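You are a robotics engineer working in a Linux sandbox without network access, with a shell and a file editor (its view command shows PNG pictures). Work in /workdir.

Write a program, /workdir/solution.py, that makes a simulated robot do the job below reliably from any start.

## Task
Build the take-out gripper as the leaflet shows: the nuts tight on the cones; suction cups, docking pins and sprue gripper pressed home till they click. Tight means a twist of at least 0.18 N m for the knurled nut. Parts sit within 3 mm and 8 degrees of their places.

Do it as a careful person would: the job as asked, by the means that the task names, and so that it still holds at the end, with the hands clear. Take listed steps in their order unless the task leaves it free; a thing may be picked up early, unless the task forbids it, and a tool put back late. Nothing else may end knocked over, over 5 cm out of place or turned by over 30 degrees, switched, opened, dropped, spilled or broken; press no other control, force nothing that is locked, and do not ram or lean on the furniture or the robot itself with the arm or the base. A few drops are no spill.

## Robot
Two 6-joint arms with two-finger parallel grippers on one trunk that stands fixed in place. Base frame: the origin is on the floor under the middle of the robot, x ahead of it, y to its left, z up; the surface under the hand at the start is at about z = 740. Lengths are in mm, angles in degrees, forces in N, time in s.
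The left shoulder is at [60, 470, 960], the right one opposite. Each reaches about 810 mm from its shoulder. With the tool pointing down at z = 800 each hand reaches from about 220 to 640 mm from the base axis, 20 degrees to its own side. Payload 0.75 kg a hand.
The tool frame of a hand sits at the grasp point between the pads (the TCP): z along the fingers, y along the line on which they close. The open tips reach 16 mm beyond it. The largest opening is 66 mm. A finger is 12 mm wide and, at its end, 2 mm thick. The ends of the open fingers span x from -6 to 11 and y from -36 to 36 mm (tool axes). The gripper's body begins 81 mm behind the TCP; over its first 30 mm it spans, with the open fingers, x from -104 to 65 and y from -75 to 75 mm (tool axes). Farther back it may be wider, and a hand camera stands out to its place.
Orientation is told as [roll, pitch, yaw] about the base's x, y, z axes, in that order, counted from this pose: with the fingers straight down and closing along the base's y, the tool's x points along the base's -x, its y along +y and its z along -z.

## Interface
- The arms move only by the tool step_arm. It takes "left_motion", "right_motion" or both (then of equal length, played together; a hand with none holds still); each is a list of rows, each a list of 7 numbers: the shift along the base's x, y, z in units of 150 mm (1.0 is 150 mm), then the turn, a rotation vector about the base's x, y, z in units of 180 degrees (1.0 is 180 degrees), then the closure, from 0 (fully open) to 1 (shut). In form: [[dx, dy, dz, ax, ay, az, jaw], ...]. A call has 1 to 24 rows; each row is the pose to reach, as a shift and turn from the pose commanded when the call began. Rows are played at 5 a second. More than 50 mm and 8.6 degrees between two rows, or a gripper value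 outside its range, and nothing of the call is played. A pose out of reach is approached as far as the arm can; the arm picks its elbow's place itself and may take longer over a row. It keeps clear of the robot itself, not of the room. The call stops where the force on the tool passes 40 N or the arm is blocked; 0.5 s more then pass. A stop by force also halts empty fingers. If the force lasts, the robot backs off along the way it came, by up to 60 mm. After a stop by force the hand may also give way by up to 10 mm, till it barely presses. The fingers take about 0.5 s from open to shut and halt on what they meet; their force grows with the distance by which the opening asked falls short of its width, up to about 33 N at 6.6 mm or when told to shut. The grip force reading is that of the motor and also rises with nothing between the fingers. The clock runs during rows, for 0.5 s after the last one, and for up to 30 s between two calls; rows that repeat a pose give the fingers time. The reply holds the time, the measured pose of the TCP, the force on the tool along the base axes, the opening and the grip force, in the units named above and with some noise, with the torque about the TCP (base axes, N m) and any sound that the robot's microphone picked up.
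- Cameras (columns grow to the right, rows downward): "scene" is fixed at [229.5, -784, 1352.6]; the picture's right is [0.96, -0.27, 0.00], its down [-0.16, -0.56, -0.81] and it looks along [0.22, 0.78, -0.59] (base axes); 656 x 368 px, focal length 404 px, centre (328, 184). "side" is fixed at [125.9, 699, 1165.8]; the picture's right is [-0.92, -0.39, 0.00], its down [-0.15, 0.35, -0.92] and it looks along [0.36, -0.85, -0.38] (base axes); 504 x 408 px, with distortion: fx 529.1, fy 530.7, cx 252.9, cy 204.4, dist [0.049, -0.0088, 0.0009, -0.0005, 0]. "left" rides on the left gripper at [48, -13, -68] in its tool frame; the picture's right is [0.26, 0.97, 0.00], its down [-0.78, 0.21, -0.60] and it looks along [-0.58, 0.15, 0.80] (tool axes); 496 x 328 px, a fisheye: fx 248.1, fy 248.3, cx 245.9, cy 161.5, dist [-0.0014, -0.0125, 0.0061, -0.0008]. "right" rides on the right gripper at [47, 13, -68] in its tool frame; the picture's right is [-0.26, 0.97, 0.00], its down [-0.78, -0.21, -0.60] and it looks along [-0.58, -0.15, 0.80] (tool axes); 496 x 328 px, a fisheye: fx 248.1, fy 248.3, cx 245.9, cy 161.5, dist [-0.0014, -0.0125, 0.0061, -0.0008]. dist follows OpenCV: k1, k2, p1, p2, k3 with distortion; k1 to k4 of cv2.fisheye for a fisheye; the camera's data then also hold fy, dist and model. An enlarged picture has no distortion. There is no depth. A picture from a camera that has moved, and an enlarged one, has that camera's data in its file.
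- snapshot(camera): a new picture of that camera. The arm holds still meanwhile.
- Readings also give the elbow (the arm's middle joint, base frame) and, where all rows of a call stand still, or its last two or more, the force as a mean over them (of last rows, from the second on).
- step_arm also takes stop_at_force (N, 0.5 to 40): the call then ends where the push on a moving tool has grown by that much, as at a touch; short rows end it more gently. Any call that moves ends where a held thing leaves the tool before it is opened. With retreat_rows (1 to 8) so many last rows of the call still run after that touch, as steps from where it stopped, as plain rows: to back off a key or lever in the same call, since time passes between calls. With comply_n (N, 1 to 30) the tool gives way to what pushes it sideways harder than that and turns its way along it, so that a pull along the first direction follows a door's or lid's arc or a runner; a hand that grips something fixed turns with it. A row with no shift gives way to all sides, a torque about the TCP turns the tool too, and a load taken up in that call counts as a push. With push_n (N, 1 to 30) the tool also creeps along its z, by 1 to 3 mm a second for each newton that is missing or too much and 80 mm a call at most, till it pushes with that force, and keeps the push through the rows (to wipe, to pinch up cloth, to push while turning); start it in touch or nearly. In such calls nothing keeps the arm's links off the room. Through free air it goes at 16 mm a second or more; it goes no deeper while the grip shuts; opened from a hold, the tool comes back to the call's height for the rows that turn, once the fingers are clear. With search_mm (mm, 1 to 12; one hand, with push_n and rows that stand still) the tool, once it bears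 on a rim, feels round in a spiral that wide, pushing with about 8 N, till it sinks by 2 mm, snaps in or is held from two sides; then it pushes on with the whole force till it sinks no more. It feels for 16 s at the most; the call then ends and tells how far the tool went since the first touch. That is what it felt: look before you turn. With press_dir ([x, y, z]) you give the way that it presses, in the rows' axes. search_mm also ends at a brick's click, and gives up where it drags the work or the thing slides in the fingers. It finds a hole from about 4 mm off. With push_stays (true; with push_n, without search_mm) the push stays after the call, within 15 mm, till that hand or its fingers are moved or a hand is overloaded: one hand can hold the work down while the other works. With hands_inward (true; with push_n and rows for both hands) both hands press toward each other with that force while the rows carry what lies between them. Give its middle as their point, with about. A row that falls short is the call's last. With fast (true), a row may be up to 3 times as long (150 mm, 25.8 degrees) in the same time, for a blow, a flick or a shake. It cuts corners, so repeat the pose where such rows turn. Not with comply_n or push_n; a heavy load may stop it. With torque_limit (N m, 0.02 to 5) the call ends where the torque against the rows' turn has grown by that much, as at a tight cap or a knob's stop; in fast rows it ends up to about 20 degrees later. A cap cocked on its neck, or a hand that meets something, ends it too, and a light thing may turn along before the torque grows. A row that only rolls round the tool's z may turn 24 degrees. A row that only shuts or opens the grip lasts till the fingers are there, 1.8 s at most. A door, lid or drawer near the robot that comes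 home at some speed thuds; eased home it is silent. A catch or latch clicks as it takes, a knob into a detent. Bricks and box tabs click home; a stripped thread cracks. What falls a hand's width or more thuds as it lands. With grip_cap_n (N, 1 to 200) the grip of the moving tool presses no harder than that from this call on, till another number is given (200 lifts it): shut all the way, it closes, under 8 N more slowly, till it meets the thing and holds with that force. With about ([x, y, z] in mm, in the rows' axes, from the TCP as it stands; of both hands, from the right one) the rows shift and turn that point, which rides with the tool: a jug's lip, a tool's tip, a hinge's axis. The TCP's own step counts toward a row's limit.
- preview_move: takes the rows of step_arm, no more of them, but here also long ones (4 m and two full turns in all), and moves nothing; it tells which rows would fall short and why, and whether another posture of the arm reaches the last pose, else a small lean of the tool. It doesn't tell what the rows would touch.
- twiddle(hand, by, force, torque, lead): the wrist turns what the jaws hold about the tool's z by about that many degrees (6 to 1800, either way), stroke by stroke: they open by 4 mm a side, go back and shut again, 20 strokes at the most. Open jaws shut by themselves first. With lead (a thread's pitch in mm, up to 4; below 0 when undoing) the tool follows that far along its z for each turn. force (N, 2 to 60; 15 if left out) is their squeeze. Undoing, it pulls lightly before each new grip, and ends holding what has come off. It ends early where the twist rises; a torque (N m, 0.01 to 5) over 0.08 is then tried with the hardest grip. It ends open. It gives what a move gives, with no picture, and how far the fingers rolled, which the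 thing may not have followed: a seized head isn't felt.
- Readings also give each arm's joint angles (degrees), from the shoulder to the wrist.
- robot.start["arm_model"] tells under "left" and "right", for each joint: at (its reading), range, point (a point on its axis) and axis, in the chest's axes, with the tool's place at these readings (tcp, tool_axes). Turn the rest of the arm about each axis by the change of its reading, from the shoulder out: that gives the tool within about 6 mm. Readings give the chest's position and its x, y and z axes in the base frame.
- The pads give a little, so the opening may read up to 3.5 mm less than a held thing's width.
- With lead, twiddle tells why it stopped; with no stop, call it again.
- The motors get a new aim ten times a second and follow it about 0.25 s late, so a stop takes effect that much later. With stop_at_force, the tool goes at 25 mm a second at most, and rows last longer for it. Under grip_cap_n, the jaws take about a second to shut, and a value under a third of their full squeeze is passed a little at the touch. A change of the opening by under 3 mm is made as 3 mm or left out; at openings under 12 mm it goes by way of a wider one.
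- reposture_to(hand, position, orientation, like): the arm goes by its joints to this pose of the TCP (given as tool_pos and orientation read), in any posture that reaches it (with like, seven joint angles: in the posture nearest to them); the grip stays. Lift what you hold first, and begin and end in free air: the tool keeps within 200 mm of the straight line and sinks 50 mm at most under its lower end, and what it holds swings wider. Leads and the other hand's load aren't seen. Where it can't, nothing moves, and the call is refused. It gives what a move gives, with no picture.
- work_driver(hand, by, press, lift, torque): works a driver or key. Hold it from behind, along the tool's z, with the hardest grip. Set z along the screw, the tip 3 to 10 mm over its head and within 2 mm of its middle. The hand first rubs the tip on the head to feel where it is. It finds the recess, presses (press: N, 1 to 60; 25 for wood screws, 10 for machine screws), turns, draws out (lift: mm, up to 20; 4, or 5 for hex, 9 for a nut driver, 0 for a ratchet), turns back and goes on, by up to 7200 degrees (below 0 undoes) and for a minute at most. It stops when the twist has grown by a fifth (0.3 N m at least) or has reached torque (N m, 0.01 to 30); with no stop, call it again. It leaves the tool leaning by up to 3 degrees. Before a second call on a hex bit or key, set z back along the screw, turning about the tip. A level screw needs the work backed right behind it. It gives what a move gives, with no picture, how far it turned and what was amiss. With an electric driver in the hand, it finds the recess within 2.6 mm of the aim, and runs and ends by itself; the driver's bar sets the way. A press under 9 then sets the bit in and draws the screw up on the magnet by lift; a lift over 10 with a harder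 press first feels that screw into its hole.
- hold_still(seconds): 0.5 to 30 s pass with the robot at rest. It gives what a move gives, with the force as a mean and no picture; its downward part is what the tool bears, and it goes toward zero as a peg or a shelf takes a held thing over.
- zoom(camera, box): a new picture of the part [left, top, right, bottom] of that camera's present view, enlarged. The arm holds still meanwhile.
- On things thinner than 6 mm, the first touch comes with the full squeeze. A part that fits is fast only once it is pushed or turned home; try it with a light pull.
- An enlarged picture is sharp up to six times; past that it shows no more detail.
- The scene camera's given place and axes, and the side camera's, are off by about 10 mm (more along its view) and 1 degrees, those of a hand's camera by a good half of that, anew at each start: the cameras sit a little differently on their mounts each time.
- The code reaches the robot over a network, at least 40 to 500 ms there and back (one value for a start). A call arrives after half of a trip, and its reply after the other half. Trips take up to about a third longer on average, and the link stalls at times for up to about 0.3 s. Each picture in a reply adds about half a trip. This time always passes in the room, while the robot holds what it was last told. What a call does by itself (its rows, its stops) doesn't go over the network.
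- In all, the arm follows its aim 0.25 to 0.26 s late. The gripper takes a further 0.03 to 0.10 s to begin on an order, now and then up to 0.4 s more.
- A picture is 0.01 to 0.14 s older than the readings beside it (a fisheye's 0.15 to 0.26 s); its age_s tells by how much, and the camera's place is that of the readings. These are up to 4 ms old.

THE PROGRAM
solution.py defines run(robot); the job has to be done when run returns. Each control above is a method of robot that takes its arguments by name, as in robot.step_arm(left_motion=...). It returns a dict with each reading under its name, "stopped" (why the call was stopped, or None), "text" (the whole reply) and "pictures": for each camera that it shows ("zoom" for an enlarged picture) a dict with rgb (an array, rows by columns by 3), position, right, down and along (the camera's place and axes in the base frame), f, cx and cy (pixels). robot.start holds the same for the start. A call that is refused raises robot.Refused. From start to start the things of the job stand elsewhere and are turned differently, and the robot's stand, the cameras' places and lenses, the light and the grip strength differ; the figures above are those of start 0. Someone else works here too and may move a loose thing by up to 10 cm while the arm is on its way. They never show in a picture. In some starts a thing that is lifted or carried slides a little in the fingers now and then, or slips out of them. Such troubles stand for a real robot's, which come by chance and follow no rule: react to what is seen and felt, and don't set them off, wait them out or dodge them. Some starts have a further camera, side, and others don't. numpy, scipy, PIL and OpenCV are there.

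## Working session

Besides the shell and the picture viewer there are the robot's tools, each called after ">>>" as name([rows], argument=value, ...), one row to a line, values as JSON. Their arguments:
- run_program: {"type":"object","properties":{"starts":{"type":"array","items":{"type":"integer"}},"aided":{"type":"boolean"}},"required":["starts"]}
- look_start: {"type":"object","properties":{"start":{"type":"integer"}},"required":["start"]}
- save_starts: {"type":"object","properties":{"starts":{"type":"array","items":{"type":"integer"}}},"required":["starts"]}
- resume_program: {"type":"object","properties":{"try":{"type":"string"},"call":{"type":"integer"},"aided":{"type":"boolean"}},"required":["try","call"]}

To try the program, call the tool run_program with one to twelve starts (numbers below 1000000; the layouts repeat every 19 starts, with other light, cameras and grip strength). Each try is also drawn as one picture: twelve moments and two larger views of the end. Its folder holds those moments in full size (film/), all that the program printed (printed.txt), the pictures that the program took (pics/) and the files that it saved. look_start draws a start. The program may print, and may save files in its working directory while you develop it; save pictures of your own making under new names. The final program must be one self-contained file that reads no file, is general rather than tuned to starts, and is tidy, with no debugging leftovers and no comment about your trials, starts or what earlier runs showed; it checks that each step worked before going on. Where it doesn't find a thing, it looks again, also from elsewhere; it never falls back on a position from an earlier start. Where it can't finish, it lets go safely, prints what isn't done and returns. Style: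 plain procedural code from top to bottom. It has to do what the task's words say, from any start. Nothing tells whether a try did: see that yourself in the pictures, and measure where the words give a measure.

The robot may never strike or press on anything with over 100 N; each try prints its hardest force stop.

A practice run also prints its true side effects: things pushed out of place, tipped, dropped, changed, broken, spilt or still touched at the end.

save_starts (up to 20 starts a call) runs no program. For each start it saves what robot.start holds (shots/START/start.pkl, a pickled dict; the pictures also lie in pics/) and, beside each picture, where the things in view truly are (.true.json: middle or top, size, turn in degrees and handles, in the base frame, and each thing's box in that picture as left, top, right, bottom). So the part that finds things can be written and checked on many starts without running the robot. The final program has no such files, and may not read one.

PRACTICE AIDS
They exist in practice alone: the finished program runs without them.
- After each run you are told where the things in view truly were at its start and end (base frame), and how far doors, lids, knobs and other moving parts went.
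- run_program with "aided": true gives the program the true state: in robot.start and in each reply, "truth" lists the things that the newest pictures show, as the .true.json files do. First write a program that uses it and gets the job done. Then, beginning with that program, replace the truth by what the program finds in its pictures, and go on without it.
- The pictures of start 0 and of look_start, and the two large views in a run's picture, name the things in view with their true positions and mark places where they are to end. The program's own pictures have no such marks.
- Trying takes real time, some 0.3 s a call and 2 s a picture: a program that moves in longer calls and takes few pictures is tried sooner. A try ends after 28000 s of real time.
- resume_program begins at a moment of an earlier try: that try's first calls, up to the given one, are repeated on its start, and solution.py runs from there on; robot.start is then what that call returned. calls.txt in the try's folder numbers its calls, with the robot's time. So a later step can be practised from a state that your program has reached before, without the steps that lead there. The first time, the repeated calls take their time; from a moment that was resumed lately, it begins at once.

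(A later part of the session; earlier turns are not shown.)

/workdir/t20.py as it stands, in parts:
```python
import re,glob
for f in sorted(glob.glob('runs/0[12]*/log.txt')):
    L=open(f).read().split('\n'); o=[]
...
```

>>> run_program(starts=[133,136,140,141,142,143,144,145,148,149,150,168], aided=true)

```text
start 133: the program ran to its end; ended at 1599 s after 963 calls; force stops 0; side effects: none; picture: runs/026_start133/film.png
truly, at the start (base frame, mm): stand-off cone middle [544.0, -21.0, 751.0], turned 9.0 degrees; stand-off cone middle [269.0, -59.0, 751.0], turned -110.0 degrees; stand-off cone middle [339.0, -5.0, 751.0], turned 125.0 degrees; stand-off cone middle [447.0, 83.0, 751.0], turned 43.0 degrees; knurled nut middle [338.0, 92.0, 747.0], turned 1.0 degrees; suction cup middle [284.0, -378.0, 753.0], turned 76.0 degrees; knurled nut middle [489.0, 278.0, 747.0], turned -138.0 degrees; suction cup middle [441.0, -408.0, 753.0], turned -148.0 degrees; knurled nut middle [394.0, 240.0, 747.0], turned -170.0 degrees; suction cup middle [474.0, -216.0, 753.0], turned 97.0 degrees; knurled nut middle [377.0, -307.0, 747.0], turned -78.0 degrees; suction cup middle [547.0, -176.0, 753.0], turned 80.0 degrees; docking pin middle [320.0, -140.0, 786.0], turned -90.0 degrees; docking pin middle [320.0, -200.0, 786.0], turned -90.0 degrees; sprue gripper middle [388.0, -202.0, 780.0], turned -132.0 degrees
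truly, at the end (base frame, mm): stand-off cone middle [497.0, -17.0, 801.0], turned 8.0 degrees; stand-off cone middle [497.0, -104.0, 801.0], turned 100.0 degrees; stand-off cone middle [413.0, -103.0, 801.0], turned 146.0 degrees; stand-off cone middle [413.0, -17.0, 801.0], turned 74.0 degrees; knurled nut middle [497.0, -103.0, 819.0], turned -86.0 degrees; suction cup middle [497.0, -103.0, 849.0], turned -11.0 degrees; knurled nut middle [413.0, -17.0, 819.0], turned 178.0 degrees; suction cup middle [413.0, -16.0, 849.0], turned -104.0 degrees; knurled nut middle [497.0, -16.0, 819.0], turned -109.0 degrees; suction cup middle [497.0, -16.0, 849.0], turned 94.0 degrees; knurled nut middle [413.0, -104.0, 819.0], turned -141.0 degrees; suction cup middle [413.0, -103.0, 849.0], turned 144.0 degrees; docking pin middle [455.0, 39.0, 819.0], turned -122.0 degrees; docking pin middle [457.0, -159.0, 819.0], turned -103.0 degrees; sprue gripper middle [455.0, -60.0, 818.0], turned 84.0 degrees
The take-out gripper is built.

start 136: the program ran to its end; ended at 2197 s after 1166 calls; force stops 0; side effects: none; picture: runs/026_start136/film.png
truly, at the start (base frame, mm): stand-off cone middle [412.0, 290.0, 751.0], turned 104.0 degrees; stand-off cone middle [392.0, -89.0, 751.0], turned 42.0 degrees; stand-off cone middle [659.0, 273.0, 751.0], turned 78.0 degrees; stand-off cone middle [614.0, 63.0, 751.0], turned -69.0 degrees; knurled nut middle [401.0, 201.0, 747.0], turned -132.0 degrees; suction cup middle [461.0, -209.0, 753.0], turned 97.0 degrees; knurled nut middle [416.0, 44.0, 747.0], turned 92.0 degrees; suction cup middle [484.0, -371.0, 753.0], turned 27.0 degrees; knurled nut middle [347.0, -9.0, 747.0], turned -147.0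 degrees; suction cup middle [320.0, -113.0, 753.0], turned 120.0 degrees; knurled nut middle [564.0, 158.0, 747.0], turned 67.0 degrees; suction cup middle [618.0, -141.0, 753.0], turned 150.0 degrees; docking pin middle [370.0, -140.0, 786.0], turned -90.0 degrees; docking pin middle [370.0, -200.0, 786.0], turned -90.0 degrees; sprue gripper middle [641.0, -278.0, 780.0], turned 104.0 degrees
truly, at the end (base frame, mm): stand-off cone middle [547.0, -16.0, 801.0], turned -101.0 degrees; stand-off cone middle [547.0, -103.0, 801.0], turned 137.0 degrees; stand-off cone middle [463.0, -17.0, 801.0], turned 50.0 degrees; stand-off cone middle [463.0, -104.0, 801.0], turned -39.0 degrees; knurled nut middle [547.0, -17.0, 819.0], turned -36.0 degrees; suction cup middle [463.0, -17.0, 849.0], turned 84.0 degrees; knurled nut middle [547.0, -104.0, 819.0], turned 93.0 degrees; suction cup middle [463.0, -104.0, 849.0], turned 58.0 degrees; knurled nut middle [463.0, -104.0, 819.0], turned 138.0 degrees; suction cup middle [547.0, -17.0, 849.0], turned -47.0 degrees; knurled nut middle [463.0, -17.0, 819.0], turned -17.0 degrees; suction cup middle [547.0, -104.0, 849.0], turned 175.0 degrees; docking pin middle [505.0, 40.0, 819.0], turned -71.0 degrees; docking pin middle [505.0, -160.0, 819.0], turned -98.0 degrees; sprue gripper middle [505.0, -60.0, 818.0], turned 92.0 degrees
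The take-out gripper is built.

start 140: the program ran to its end; ended at 2406 s after 1378 calls; force stops 0; side effects: none; picture: runs/026_start140/film.png
truly, at the start (base frame, mm): stand-off cone middle [577.0, 243.0, 751.0], turned 127.0 degrees; stand-off cone middle [709.0, 384.0, 751.0], turned 117.0 degrees; stand-off cone middle [494.0, 273.0, 751.0], turned -32.0 degrees; stand-off cone middle [643.0, 139.0, 751.0], turned -12.0 degrees; knurled nut middle [457.0, 333.0, 747.0], turned 162.0 degrees; suction cup middle [625.0, -125.0, 753.0], turned 62.0 degrees; knurled nut middle [519.0, 365.0, 747.0], turned -180.0 degrees; suction cup middle [530.0, -81.0, 753.0], turned -85.0 degrees; knurled nut middle [551.0, 477.0, 747.0], turned -177.0 degrees; suction cup middle [571.0, -256.0, 753.0], turned 21.0 degrees; knurled nut middle [368.0, 10.0, 747.0], turned -72.0 degrees; suction cup middle [473.0, -178.0, 753.0], turned 98.0 degrees; docking pin middle [420.0, 10.0, 786.0], turned -90.0 degrees; docking pin middle [420.0, -50.0, 786.0], turned -90.0 degrees; sprue gripper middle [594.0, -58.0, 780.0], turned -167.0 degrees
truly, at the end (base frame, mm): stand-off cone middle [513.0, 47.0, 801.0], turned 166.0 degrees; stand-off cone middle [597.0, 133.0, 801.0], turned 97.0 degrees; stand-off cone middle [513.0, 133.0, 801.0], turned 79.0 degrees; stand-off cone middle [597.0, 47.0, 801.0], turned 61.0 degrees; knurled nut middle [513.0, 134.0, 819.0], turned 68.0 degrees; suction cup middle [513.0, 46.0, 849.0], turned 90.0 degrees; knurled nut middle [597.0, 46.0, 819.0], turned -12.0 degrees; suction cup middle [597.0, 47.0, 849.0], turned 128.0 degrees; knurled nut middle [513.0, 46.0, 819.0], turned 126.0 degrees;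 suction cup middle [513.0, 133.0, 849.0], turned -99.0 degrees; knurled nut middle [597.0, 133.0, 819.0], turned -134.0 degrees; suction cup middle [597.0, 133.0, 849.0], turned -2.0 degrees; docking pin middle [555.0, 190.0, 818.0], turned -66.0 degrees; docking pin middle [555.0, -10.0, 819.0], turned -61.0 degrees; sprue gripper middle [555.0, 90.0, 818.0], turned 91.0 degrees
The take-out gripper is built.

start 141: the program ran to its end; ended at 1471 s after 874 calls; force stops 0; side effects: none; picture: runs/026_start141/film.png
truly, at the start (base frame, mm): stand-off cone middle [490.0, 152.0, 751.0], turned 1.0 degrees; stand-off cone middle [580.0, 208.0, 751.0], turned 108.0 degrees; stand-off cone middle [547.0, -39.0, 751.0], turned 152.0 degrees; stand-off cone middle [478.0, 59.0, 751.0], turned -4.0 degrees; knurled nut middle [332.0, 171.0, 747.0], turned 75.0 degrees; suction cup middle [570.0, -292.0, 753.0], turned -53.0 degrees; knurled nut middle [360.0, -38.0, 747.0], turned 35.0 degrees; suction cup middle [395.0, -362.0, 753.0], turned 84.0 degrees; knurled nut middle [407.0, 131.0, 747.0], turned -70.0 degrees; suction cup middle [514.0, -248.0, 753.0], turned 105.0 degrees; knurled nut middle [299.0, -110.0, 747.0], turned 45.0 degrees; suction cup middle [414.0, -308.0, 753.0], turned -146.0 degrees; docking pin middle [320.0, -190.0, 786.0], turned -90.0 degrees; docking pin middle [320.0, -250.0, 786.0], turned -90.0 degrees; sprue gripper middle [374.0, -102.0, 780.0], turned -147.0 degrees; leaflet middle [741.0, -80.0, 873.0], turned -91.0 degrees
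truly, at the end (base frame, mm): stand-off cone middle [413.0, -153.0, 801.0], turned -89.0 degrees; stand-off cone middle [497.0, -67.0, 801.0], turned 148.0 degrees; stand-off cone middle [497.0, -154.0, 801.0], turned -79.0 degrees; stand-off cone middle [413.0, -67.0, 801.0], turned -43.0 degrees; knurled nut middle [497.0, -67.0, 819.0], turned 163.0 degrees; suction cup middle [497.0, -153.0, 849.0], turned -51.0 degrees; knurled nut middle [497.0, -153.0, 819.0], turned 41.0 degrees; suction cup middle [413.0, -154.0, 849.0], turned 104.0 degrees; knurled nut middle [413.0, -67.0, 819.0], turned -165.0 degrees; suction cup middle [497.0, -67.0, 849.0], turned 48.0 degrees; knurled nut middle [413.0, -154.0, 819.0], turned 0.0 degrees; suction cup middle [413.0, -67.0, 849.0], turned -115.0 degrees; docking pin middle [455.0, -10.0, 819.0], turned -59.0 degrees; docking pin middle [456.0, -210.0, 819.0], turned -97.0 degrees; sprue gripper middle [455.0, -110.0, 818.0], turned -92.0 degrees
The take-out gripper is built.

start 142: the program ran to its end; ended at 2045 s after 1126 calls; force stops 0; side effects: none; picture: runs/026_start142/film.png
truly, at the start (base frame, mm): stand-off cone middle [398.0, 73.0, 751.0], turned -40.0 degrees; stand-off cone middle [346.0, 161.0, 751.0], turned 7.0 degrees; stand-off cone middle [423.0, 359.0, 751.0], turned 72.0 degrees; stand-off cone middle [478.0, 189.0, 751.0], turned -124.0 degrees; knurled nut middle [597.0, -109.0, 747.0], turned -126.0 degrees; suction cup middle [351.0, -72.0, 753.0], turned 30.0 degrees; knurled nut middle [419.0, 135.0, 747.0], turned -11.0 degrees; suction cup middle [477.0, -398.0, 753.0], turned 16.0 degrees; knurled nut middle [408.0, 209.0, 747.0], turned -37.0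 degrees; suction cup middle [467.0, -246.0, 753.0], turned -136.0 degrees; knurled nut middle [592.0, 101.0, 747.0], turned -130.0 degrees; suction cup middle [587.0, -193.0, 753.0], turned -101.0 degrees; docking pin middle [370.0, -140.0, 786.0], turned -90.0 degrees; docking pin middle [370.0, -200.0, 786.0], turned -90.0 degrees; sprue gripper middle [328.0, 62.0, 780.0], turned -106.0 degrees
truly, at the end (base frame, mm): stand-off cone middle [547.0, -103.0, 801.0], turned 10.0 degrees; stand-off cone middle [547.0, -16.0, 801.0], turned -102.0 degrees; stand-off cone middle [463.0, -104.0, 801.0], turned -58.0 degrees; stand-off cone middle [463.0, -17.0, 801.0], turned -144.0 degrees; knurled nut middle [547.0, -104.0, 819.0], turned -112.0 degrees; suction cup middle [463.0, -17.0, 849.0], turned 41.0 degrees; knurled nut middle [463.0, -16.0, 819.0], turned -105.0 degrees; suction cup middle [463.0, -103.0, 849.0], turned 37.0 degrees; knurled nut middle [463.0, -104.0, 819.0], turned 145.0 degrees; suction cup middle [547.0, -103.0, 849.0], turned -135.0 degrees; knurled nut middle [547.0, -17.0, 819.0], turned -161.0 degrees; suction cup middle [547.0, -16.0, 849.0], turned -163.0 degrees; docking pin middle [504.0, 40.0, 819.0], turned -64.0 degrees; docking pin middle [506.0, -159.0, 819.0], turned -97.0 degrees; sprue gripper middle [505.0, -60.0, 818.0], turned -90.0 degrees
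The take-out gripper is built.

start 143: the program ran to its end; ended at 1494 s after 860 calls; force stops 0; side effects: none; picture: runs/026_start143/film.png
truly, at the start (base frame, mm): stand-off cone middle [277.0, 316.0, 751.0], turned -45.0 degrees; stand-off cone middle [283.0, 205.0, 751.0], turned -106.0 degrees; stand-off cone middle [375.0, 267.0, 751.0], turned -99.0 degrees; stand-off cone middle [263.0, 133.0, 751.0], turned 142.0 degrees; knurled nut middle [430.0, 172.0, 747.0], turned 158.0 degrees; suction cup middle [397.0, -183.0, 753.0], turned -32.0 degrees; knurled nut middle [470.0, -8.0, 747.0], turned -168.0 degrees; suction cup middle [236.0, -360.0, 753.0], turned 75.0 degrees; knurled nut middle [204.0, -36.0, 747.0], turned -51.0 degrees; suction cup middle [352.0, -261.0, 753.0], turned 160.0 degrees; knurled nut middle [458.0, 42.0, 747.0], turned -130.0 degrees; suction cup middle [473.0, -114.0, 753.0], turned -31.0 degrees; docking pin middle [220.0, -90.0, 786.0], turned -90.0 degrees; docking pin middle [220.0, -150.0, 786.0], turned -90.0 degrees; sprue gripper middle [207.0, 20.0, 780.0], turned -160.0 degrees; leaflet middle [639.0, 46.0, 873.0], turned -82.0 degrees
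truly, at the end (base frame, mm): stand-off cone middle [397.0, -54.0, 801.0], turned 35.0 degrees; stand-off cone middle [397.0, 33.0, 801.0], turned -74.0 degrees; stand-off cone middle [313.0, -54.0, 801.0], turned -130.0 degrees; stand-off cone middle [313.0, 33.0, 801.0], turned 119.0 degrees; knurled nut middle [397.0, 34.0, 819.0], turned 110.0 degrees; suction cup middle [313.0, -53.0, 849.0], turned -15.0 degrees; knurled nut middle [397.0, -53.0, 819.0], turned 103.0 degrees; suction cup middle [397.0, 33.0, 849.0], turned -130.0 degrees; knurled nut middle [313.0, -54.0, 819.0], turned -38.0 degrees; suction cup middle [313.0, 33.0, 849.0], turned -100.0 degrees; knurled nut middle [313.0, 34.0, 819.0], turned -57.0 degrees; suction cup middle [397.0, -53.0, 849.0], turned -13.0 degrees; docking pin middle [355.0, 89.0, 819.0], turned 162.0 degrees; docking pin middle [355.0, -109.0, 819.0], turned 140.0 degrees; sprue gripper middle [355.0, -10.0, 818.0], turned 89.0 degrees
The take-out gripper is built.

start 144: the program ran to its end; ended at 2105 s after 1109 calls; force stops 0; side effects: none; picture: runs/026_start144/film.png
truly, at the start (base frame, mm): stand-off cone middle [454.0, 183.0, 751.0], turned -74.0 degrees; stand-off cone middle [505.0, 267.0, 751.0], turned -165.0 degrees; stand-off cone middle [399.0, 258.0, 751.0], turned -99.0 degrees; stand-off cone middle [553.0, 173.0, 751.0], turned 130.0 degrees; knurled nut middle [369.0, 92.0, 747.0], turned -124.0 degrees; suction cup middle [460.0, -149.0, 753.0], turned -97.0 degrees; knurled nut middle [334.0, -20.0, 747.0], turned -70.0 degrees; suction cup middle [567.0, -163.0, 753.0], turned 16.0 degrees; knurled nut middle [608.0, 35.0, 747.0], turned 6.0 degrees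; suction cup middle [518.0, -274.0, 753.0], turned 46.0 degrees; knurled nut middle [392.0, 188.0, 747.0], turned -7.0 degrees; suction cup middle [458.0, -331.0, 753.0], turned -69.0 degrees; docking pin middle [370.0, -90.0, 786.0], turned -90.0 degrees; docking pin middle [370.0, -150.0, 786.0], turned -90.0 degrees; sprue gripper middle [533.0, -335.0, 780.0], turned 169.0 degrees
truly, at the end (base frame, mm): stand-off cone middle [463.0, 34.0, 801.0], turned -86.0 degrees; stand-off cone middle [463.0, -54.0, 801.0], turned -75.0 degrees; stand-off cone middle [547.0, -53.0, 801.0], turned -130.0 degrees; stand-off cone middle [547.0, 34.0, 801.0], turned 130.0 degrees; knurled nut middle [547.0, -54.0, 819.0], turned 160.0 degrees; suction cup middle [547.0, -53.0, 849.0], turned -132.0 degrees; knurled nut middle [463.0, -53.0, 819.0], turned 108.0 degrees; suction cup middle [547.0, 34.0, 849.0], turned -37.0 degrees; knurled nut middle [547.0, 34.0, 819.0], turned 39.0 degrees; suction cup middle [463.0, -53.0, 849.0], turned 61.0 degrees; knurled nut middle [463.0, 33.0, 819.0], turned -46.0 degrees; suction cup middle [463.0, 34.0, 849.0], turned -141.0 degrees; docking pin middle [505.0, 89.0, 819.0], turned -72.0 degrees; docking pin middle [505.0, -109.0, 819.0], turned 117.0 degrees; sprue gripper middle [505.0, -10.0, 818.0], turned -90.0 degrees
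The take-out gripper is built.

start 145: the program ran to its end; ended at 1514 s after 917 calls; force stops 0; side effects: none; picture: runs/026_start145/film.png
truly, at the start (base frame, mm): stand-off cone middle [243.0, 16.0, 751.0], turned 115.0 degrees; stand-off cone middle [434.0, 181.0, 751.0], turned -31.0 degrees; stand-off cone middle [609.0, 166.0, 751.0], turned -116.0 degrees; stand-off cone middle [329.0, 168.0, 751.0], turned 10.0 degrees; knurled nut middle [526.0, 178.0, 747.0], turned 152.0 degrees; suction cup middle [523.0, -101.0, 753.0], turned -35.0 degrees; knurled nut middle [441.0, 123.0, 747.0], turned 44.0 degrees; suction cup middle [335.0, -232.0, 753.0], turned 32.0 degrees; knurled nut middle [228.0, -206.0, 747.0], turned -75.0 degrees; suction cup middle [367.0, -398.0, 753.0], turned -22.0 degrees; knurled nut middle [305.0, -7.0, 747.0], turned 64.0 degrees; suction cup middle [436.0, -253.0, 753.0], turned -154.0 degrees; docking pin middle [270.0, -140.0, 786.0], turned -90.0 degrees; docking pin middle [270.0, -200.0, 786.0], turned -90.0 degrees; sprue gripper middle [372.0, -309.0, 780.0], turned -130.0 degrees
truly, at the end (base frame, mm): stand-off cone middle [447.0, -103.0, 801.0], turned 164.0 degrees; stand-off cone middle [447.0, -17.0, 801.0], turned -42.0 degrees; stand-off cone middle [363.0, -104.0, 801.0], turned -145.0 degrees; stand-off cone middle [363.0, -17.0, 801.0], turned 139.0 degrees; knurled nut middle [363.0, -16.0, 819.0], turned 65.0 degrees; suction cup middle [447.0, -16.0, 849.0], turned 30.0 degrees; knurled nut middle [447.0, -16.0, 819.0], turned 20.0 degrees; suction cup middle [447.0, -103.0, 849.0], turned 36.0 degrees; knurled nut middle [363.0, -103.0, 819.0], turned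 -94.0 degrees; suction cup middle [363.0, -16.0, 849.0], turned 19.0 degrees; knurled nut middle [447.0, -104.0, 819.0], turned 90.0 degrees; suction cup middle [363.0, -103.0, 849.0], turned -134.0 degrees; docking pin middle [406.0, 40.0, 819.0], turned -131.0 degrees; docking pin middle [405.0, -160.0, 819.0], turned -103.0 degrees; sprue gripper middle [405.0, -60.0, 818.0], turned -89.0 degrees
The take-out gripper is built.

start 148: the program ran to its end; ended at 2468 s after 1306 calls; force stops 0; side effects: none; picture: runs/026_start148/film.png
truly, at the start (base frame, mm): stand-off cone middle [610.0, 138.0, 751.0], turned 13.0 degrees; stand-off cone middle [515.0, 142.0, 751.0], turned 31.0 degrees; stand-off cone middle [512.0, 225.0, 751.0], turned -42.0 degrees; stand-off cone middle [418.0, 175.0, 751.0], turned 64.0 degrees; knurled nut middle [431.0, 105.0, 747.0], turned 133.0 degrees; suction cup middle [459.0, -362.0, 753.0], turned 69.0 degrees; knurled nut middle [403.0, 45.0, 747.0], turned 83.0 degrees; suction cup middle [625.0, -143.0, 753.0], turned -172.0 degrees; knurled nut middle [571.0, 241.0, 747.0], turned 102.0 degrees; suction cup middle [493.0, -228.0, 753.0], turned 90.0 degrees; knurled nut middle [399.0, -32.0, 747.0], turned -65.0 degrees; suction cup middle [472.0, -148.0, 753.0], turned -151.0 degrees; docking pin middle [420.0, -90.0, 786.0], turned -90.0 degrees; docking pin middle [420.0, -150.0, 786.0], turned -90.0 degrees; sprue gripper middle [579.0, -167.0, 780.0], turned -99.0 degrees
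truly, at the end (base frame, mm): stand-off cone middle [513.0, -54.0, 801.0], turned 42.0 degrees; stand-off cone middle [513.0, 33.0, 801.0], turned 60.0 degrees; stand-off cone middle [597.0, -54.0, 801.0], turned -33.0 degrees; stand-off cone middle [597.0, 33.0, 801.0], turned -89.0 degrees; knurled nut middle [597.0, 33.0, 819.0], turned -19.0 degrees; suction cup middle [513.0, 33.0, 849.0], turned -5.0 degrees; knurled nut middle [513.0, -54.0, 819.0], turned 31.0 degrees; suction cup middle [597.0, 33.0, 849.0], turned 148.0 degrees; knurled nut middle [513.0, 33.0, 819.0], turned 47.0 degrees; suction cup middle [597.0, -54.0, 849.0], turned -17.0 degrees; knurled nut middle [597.0, -54.0, 819.0], turned -60.0 degrees; suction cup middle [513.0, -54.0, 849.0], turned -121.0 degrees; docking pin middle [555.0, 89.0, 819.0], turned -72.0 degrees; docking pin middle [556.0, -110.0, 819.0], turned -87.0 degrees; sprue gripper middle [555.0, -10.0, 818.0], turned -90.0 degrees
The take-out gripper is built.

start 149: the program ran to its end; ended at 4047 s after 1949 calls; force stops 0; side effects: none; picture: runs/026_start149/film.png
truly, at the start (base frame, mm): stand-off cone middle [344.0, 298.0, 751.0], turned -79.0 degrees; stand-off cone middle [590.0, 367.0, 751.0], turned -29.0 degrees; stand-off cone middle [543.0, 216.0, 751.0], turned -45.0 degrees; stand-off cone middle [610.0, 157.0, 751.0], turned -164.0 degrees; knurled nut middle [596.0, 288.0, 747.0], turned 70.0 degrees; suction cup middle [604.0, 7.0, 753.0], turned 49.0 degrees; knurled nut middle [384.0, 120.0, 747.0], turned 76.0 degrees; suction cup middle [518.0, -178.0, 753.0], turned 1.0 degrees; knurled nut middle [521.0, 427.0, 747.0], turned -142.0 degrees; suction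 cup middle [397.0, -261.0, 753.0], turned 11.0 degrees; knurled nut middle [405.0, 244.0, 747.0], turned 36.0 degrees; suction cup middle [325.0, -222.0, 753.0], turned -168.0 degrees; docking pin middle [370.0, -40.0, 786.0], turned -90.0 degrees; docking pin middle [370.0, -100.0, 786.0], turned -90.0 degrees; sprue gripper middle [595.0, -219.0, 780.0], turned 139.0 degrees
truly, at the end (base frame, mm): stand-off cone middle [547.0, -3.0, 801.0], turned 61.0 degrees; stand-off cone middle [463.0, 84.0, 801.0], turned 11.0 degrees; stand-off cone middle [463.0, -4.0, 801.0], turned -66.0 degrees; stand-off cone middle [547.0, 84.0, 801.0], turned 147.0 degrees; knurled nut middle [547.0, 83.0, 819.0], turned 33.0 degrees; suction cup middle [355.0, 106.0, 752.0], turned -133.0 degrees; knurled nut middle [547.0, -4.0, 819.0], turned 38.0 degrees; suction cup middle [463.0, -3.0, 849.0], turned 28.0 degrees; knurled nut middle [463.0, -3.0, 819.0], turned 171.0 degrees; suction cup middle [463.0, 83.0, 849.0], turned -78.0 degrees; knurled nut middle [463.0, 83.0, 819.0], turned -4.0 degrees; suction cup middle [547.0, -4.0, 849.0], turned -114.0 degrees; docking pin middle [370.0, -40.0, 786.0], turned -90.0 degrees; docking pin middle [370.0, -100.0, 786.0], turned -90.0 degrees; sprue gripper middle [505.0, 40.0, 818.0], turned 88.0 degrees
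Stopped: the work made no headway.
Not done: 1 suction cup(s) to press home, 2 docking pin(s) to press home.

start 150: the program ran to its end; ended at 1654 s after 866 calls; force stops 0; side effects: none; picture: runs/026_start150/film.png
truly, at the start (base frame, mm): stand-off cone middle [445.0, 372.0, 751.0], turned -178.0 degrees; stand-off cone middle [411.0, -152.0, 751.0], turned -99.0 degrees; stand-off cone middle [452.0, 283.0, 751.0], turned 50.0 degrees; stand-off cone middle [289.0, 243.0, 751.0], turned 149.0 degrees; knurled nut middle [512.0, -10.0, 747.0], turned 162.0 degrees; suction cup middle [304.0, -263.0, 753.0], turned -112.0 degrees; knurled nut middle [391.0, 327.0, 747.0], turned 47.0 degrees; suction cup middle [517.0, -69.0, 753.0], turned -107.0 degrees; knurled nut middle [291.0, 172.0, 747.0], turned -85.0 degrees; suction cup middle [342.0, -336.0, 753.0], turned -150.0 degrees; knurled nut middle [518.0, 102.0, 747.0], turned 42.0 degrees; suction cup middle [487.0, -128.0, 753.0], turned 46.0 degrees; docking pin middle [270.0, -90.0, 786.0], turned -90.0 degrees; docking pin middle [270.0, -150.0, 786.0], turned -90.0 degrees; sprue gripper middle [385.0, 121.0, 780.0], turned 115.0 degrees; leaflet middle [668.0, -24.0, 873.0], turned -90.0 degrees
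truly, at the end (base frame, mm): stand-off cone middle [363.0, -54.0, 801.0], turned 120.0 degrees; stand-off cone middle [447.0, -54.0, 801.0], turned -171.0 degrees; stand-off cone middle [447.0, 34.0, 801.0], turned 20.0 degrees; stand-off cone middle [363.0, 33.0, 801.0], turned 139.0 degrees; knurled nut middle [447.0, -54.0, 819.0], turned -50.0 degrees; suction cup middle [447.0, 33.0, 849.0], turned 144.0 degrees; knurled nut middle [363.0, -54.0, 819.0], turned -73.0 degrees; suction cup middle [447.0, -54.0, 849.0], turned 18.0 degrees; knurled nut middle [363.0, 33.0, 819.0], turned -102.0 degrees; suction cup middle [363.0, -54.0, 849.0], turned -130.0 degrees; knurled nut middle [447.0, 33.0, 819.0], turned -25.0 degrees; suction cup middle [363.0, 33.0, 849.0], turned -57.0 degrees; docking pin middle [407.0, 88.0, 819.0], turned -36.0 degrees; docking pin middle [405.0, -109.0, 819.0], turned -93.0 degrees; sprue gripper middle [405.0, -10.0, 818.0], turned 90.0 degrees
The take-out gripper is built.

start 168: the program ran to its end; ended at 2354 s after 1320 calls; force stops 0; side effects: none; picture: runs/026_start168/film.png
truly, at the start (base frame, mm): stand-off cone middle [344.0, 298.0, 751.0], turned -79.0 degrees; stand-off cone middle [590.0, 367.0, 751.0], turned -29.0 degrees; stand-off cone middle [543.0, 216.0, 751.0], turned -45.0 degrees; stand-off cone middle [610.0, 157.0, 751.0], turned -164.0 degrees; knurled nut middle [596.0, 288.0, 747.0], turned 70.0 degrees; suction cup middle [604.0, 7.0, 753.0], turned 49.0 degrees; knurled nut middle [384.0, 120.0, 747.0], turned 76.0 degrees; suction cup middle [517.0, -178.0, 753.0], turned 1.0 degrees; knurled nut middle [521.0, 427.0, 747.0], turned -142.0 degrees;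 suction cup middle [397.0, -261.0, 753.0], turned 11.0 degrees; knurled nut middle [405.0, 244.0, 747.0], turned 36.0 degrees; suction cup middle [325.0, -222.0, 753.0], turned -168.0 degrees; docking pin middle [370.0, -40.0, 786.0], turned -90.0 degrees; docking pin middle [370.0, -100.0, 786.0], turned -90.0 degrees; sprue gripper middle [595.0, -219.0, 780.0], turned 139.0 degrees
truly, at the end (base frame, mm): stand-off cone middle [547.0, -3.0, 801.0], turned 61.0 degrees; stand-off cone middle [463.0, 83.0, 801.0], turned -8.0 degrees; stand-off cone middle [463.0, -4.0, 801.0], turned -66.0 degrees; stand-off cone middle [547.0, 83.0, 801.0], turned 146.0 degrees; knurled nut middle [547.0, 83.0, 819.0], turned 17.0 degrees; suction cup middle [547.0, 83.0, 849.0], turned -133.0 degrees; knurled nut middle [547.0, -4.0, 819.0], turned -3.0 degrees; suction cup middle [463.0, -4.0, 849.0], turned 27.0 degrees; knurled nut middle [463.0, -4.0, 819.0], turned 156.0 degrees; suction cup middle [463.0, 83.0, 849.0], turned -84.0 degrees; knurled nut middle [463.0, 83.0, 819.0], turned -34.0 degrees; suction cup middle [547.0, -4.0, 849.0], turned -108.0 degrees; docking pin middle [506.0, 139.0, 819.0], turned -72.0 degrees; docking pin middle [505.0, -60.0, 819.0], turned -100.0 degrees; sprue gripper middle [505.0, 40.0, 818.0], turned 90.0 degrees
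The take-out gripper is built.
```

```bash
cd /workdir; grep -E "TROUBLE|TAKE OVER|PROOF|LOST|INHAND|OTHER REST|TRAVEL" runs/026_*/log.txt | sed 's#runs/026_start##; s#/log.txt##' | cut -c1-170; grep -h "!!" runs/026_*/log.txt | grep -v -E "snap|torque grew" | cut -c1-200
```

```text
133: 690   1233    PROOF -27.000000000000007 [True, True]
133: 717   1270    INHAND other [ 0.9  0.6 18.8] [-0.3 -0.4 -0. ] 0.96 ('TRUE', [388.0, -200.0, 805.0], -138.0, 0)
133: 717   1270    TRAVEL spare -3.5889616174214805 [10.3 24. ]
133: 753   1320    INHAND other [ 1.2 -0.6 -8.1] [  2.6   1.4 -16.4] 0.88 ('TRUE', [549.0, -174.0, 811.0], 84.0, 3)
136: 147    287    INHAND other [2.3 0.1 6.9] [-0.3 -0.3  0.1] 0.88 ('TRUE', [658.0, 274.0, 790.0], 80.0, 1)
136: 514   1071    PROOF -20.999999999999996 [True, False]
136: 812   1648    PROOF -33.000000000000014 [True, False]
136: 982   1893 TROUBLE a cup was not where it had been seen
136:1023   1966 TROUBLE the cup would not go into its place
140: 487    887    PROOF -20.999999999999996 [True, True]
140: 658   1219    PROOF -27.000000000000007 [True, True]
140: 933   1657    PROOF -33.000000000000014 [True, True]
140:1089   1928 TROUBLE the cup can't be brought to its place as it is held
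140:1165   2062 TROUBLE the cup can't be brought to its place as it is held
140:1237   2185 TROUBLE the cup can't be brought to its place as it is held
141: 389    678 TROUBLE a nut was not where it had been seen
141: 623   1152    INHAND other [ 5.6 -0.8 14.1] [-0.   0.3  0. ] 0.91 ('TRUE', [374.0, -101.0, 811.0], -148.0, 1)
141: 623   1152    TRAVEL spare -2.4976911179930923 [ 2.9 24. ]
142:  84    168 TROUBLE a cone was not where it had been seen
142: 373    759    PROOF -20.999999999999996 [True, True]
142: 587   1161    PROOF -33.000000000000014 [True, True]
142: 736   1476    PROOF -27.000000000000007 [True, True]
142: 766   1526    INHAND other [ 0.7  0.1 -1.2] [ 0.   1.3 -0.1] 0.88 ('TRUE', [462.0, -104.0, 875.0], 173.0, 1)
144: 116    226 TROUBLE a cone was not where it had been seen
144: 420    811    PROOF -33.000000000000014 [True, True]
144: 826   1679    PROOF -27.000000000000007 [True, True]
144:1087   2070    INHAND other [ 0.5 -0.2 -0.4] [ 0.2  0.8 -0.1] 0.86 ('TRUE', [369.0, -89.0, 825.0], -90.0, 1)
145: 186    332    TRAVEL spare -2.2226583527303454 [ 6.2 11.7]
145: 712   1256    INHAND other [1.5 0.9 0.5] [-3.2  6.2 -3. ] 0.96 ('TRUE', [446.0, -18.0, 883.0], 32.0, 9)
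148: 123    235    INHAND other [ 0.9 -0.2  0.3] [0.1 0.1 0.1] 0.82 ('TRUE', [419.0, 173.0, 794.0], 63.0, 0)
148: 516   1123    PROOF -27.000000000000007 [True, True]
148: 722   1510    PROOF -39.0 [True, True]
148: 984   1996    PROOF -39.0 [True, True]
149: 429    783    PROOF -27.000000000000007 [True, True]
149: 595   1131    PROOF -20.999999999999996 [True, True]
149: 807   1533    PROOF -33.000000000000014 [True, True]
149: 863   1630    TRAVEL spare -5.053320771572977 [23.3  2. ]
149:1787   3780    OTHER REST [591.  -89.9 753. ] [-0.  0. -1.] 0.73
149:1789   3783 TROUBLE a cup was not where it had been seen
149:1796   3803    OTHER REST [590.4 -89.2 753. ] [ 0. -0. -1.] 0.56
150:  50    131 TROUBLE a cone was not where it had been seen
150: 318    646    INHAND other [ 0.7 -0.2 -1.6] [-0.   4.3  0. ] 0.94 ('TRUE', [517.0, 103.0, 789.0], 41.0, 0)
168: 433    752    PROOF -27.000000000000007 [True, True]
168: 614   1111    PROOF -20.999999999999996 [True, True]
168: 840   1517    PROOF -33.000000000000014 [True, True]
168: 898   1610    TRAVEL spare -4.995670045976182 [19.2  2.4]
168: 968   1749    OTHER REST [598.8 -92.4 753. ] [ 0. -0. -1.] 0.76
168:1140   2034    INHAND other [-1.4 -0.7  4. ] [ 8.5 -3.5 -4.9] 0.86 ('TRUE', [353.0, 113.0, 787.0], -161.0, 73)
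168:1140   2034 TROUBLE the cup can't be brought to its place as it is held
```

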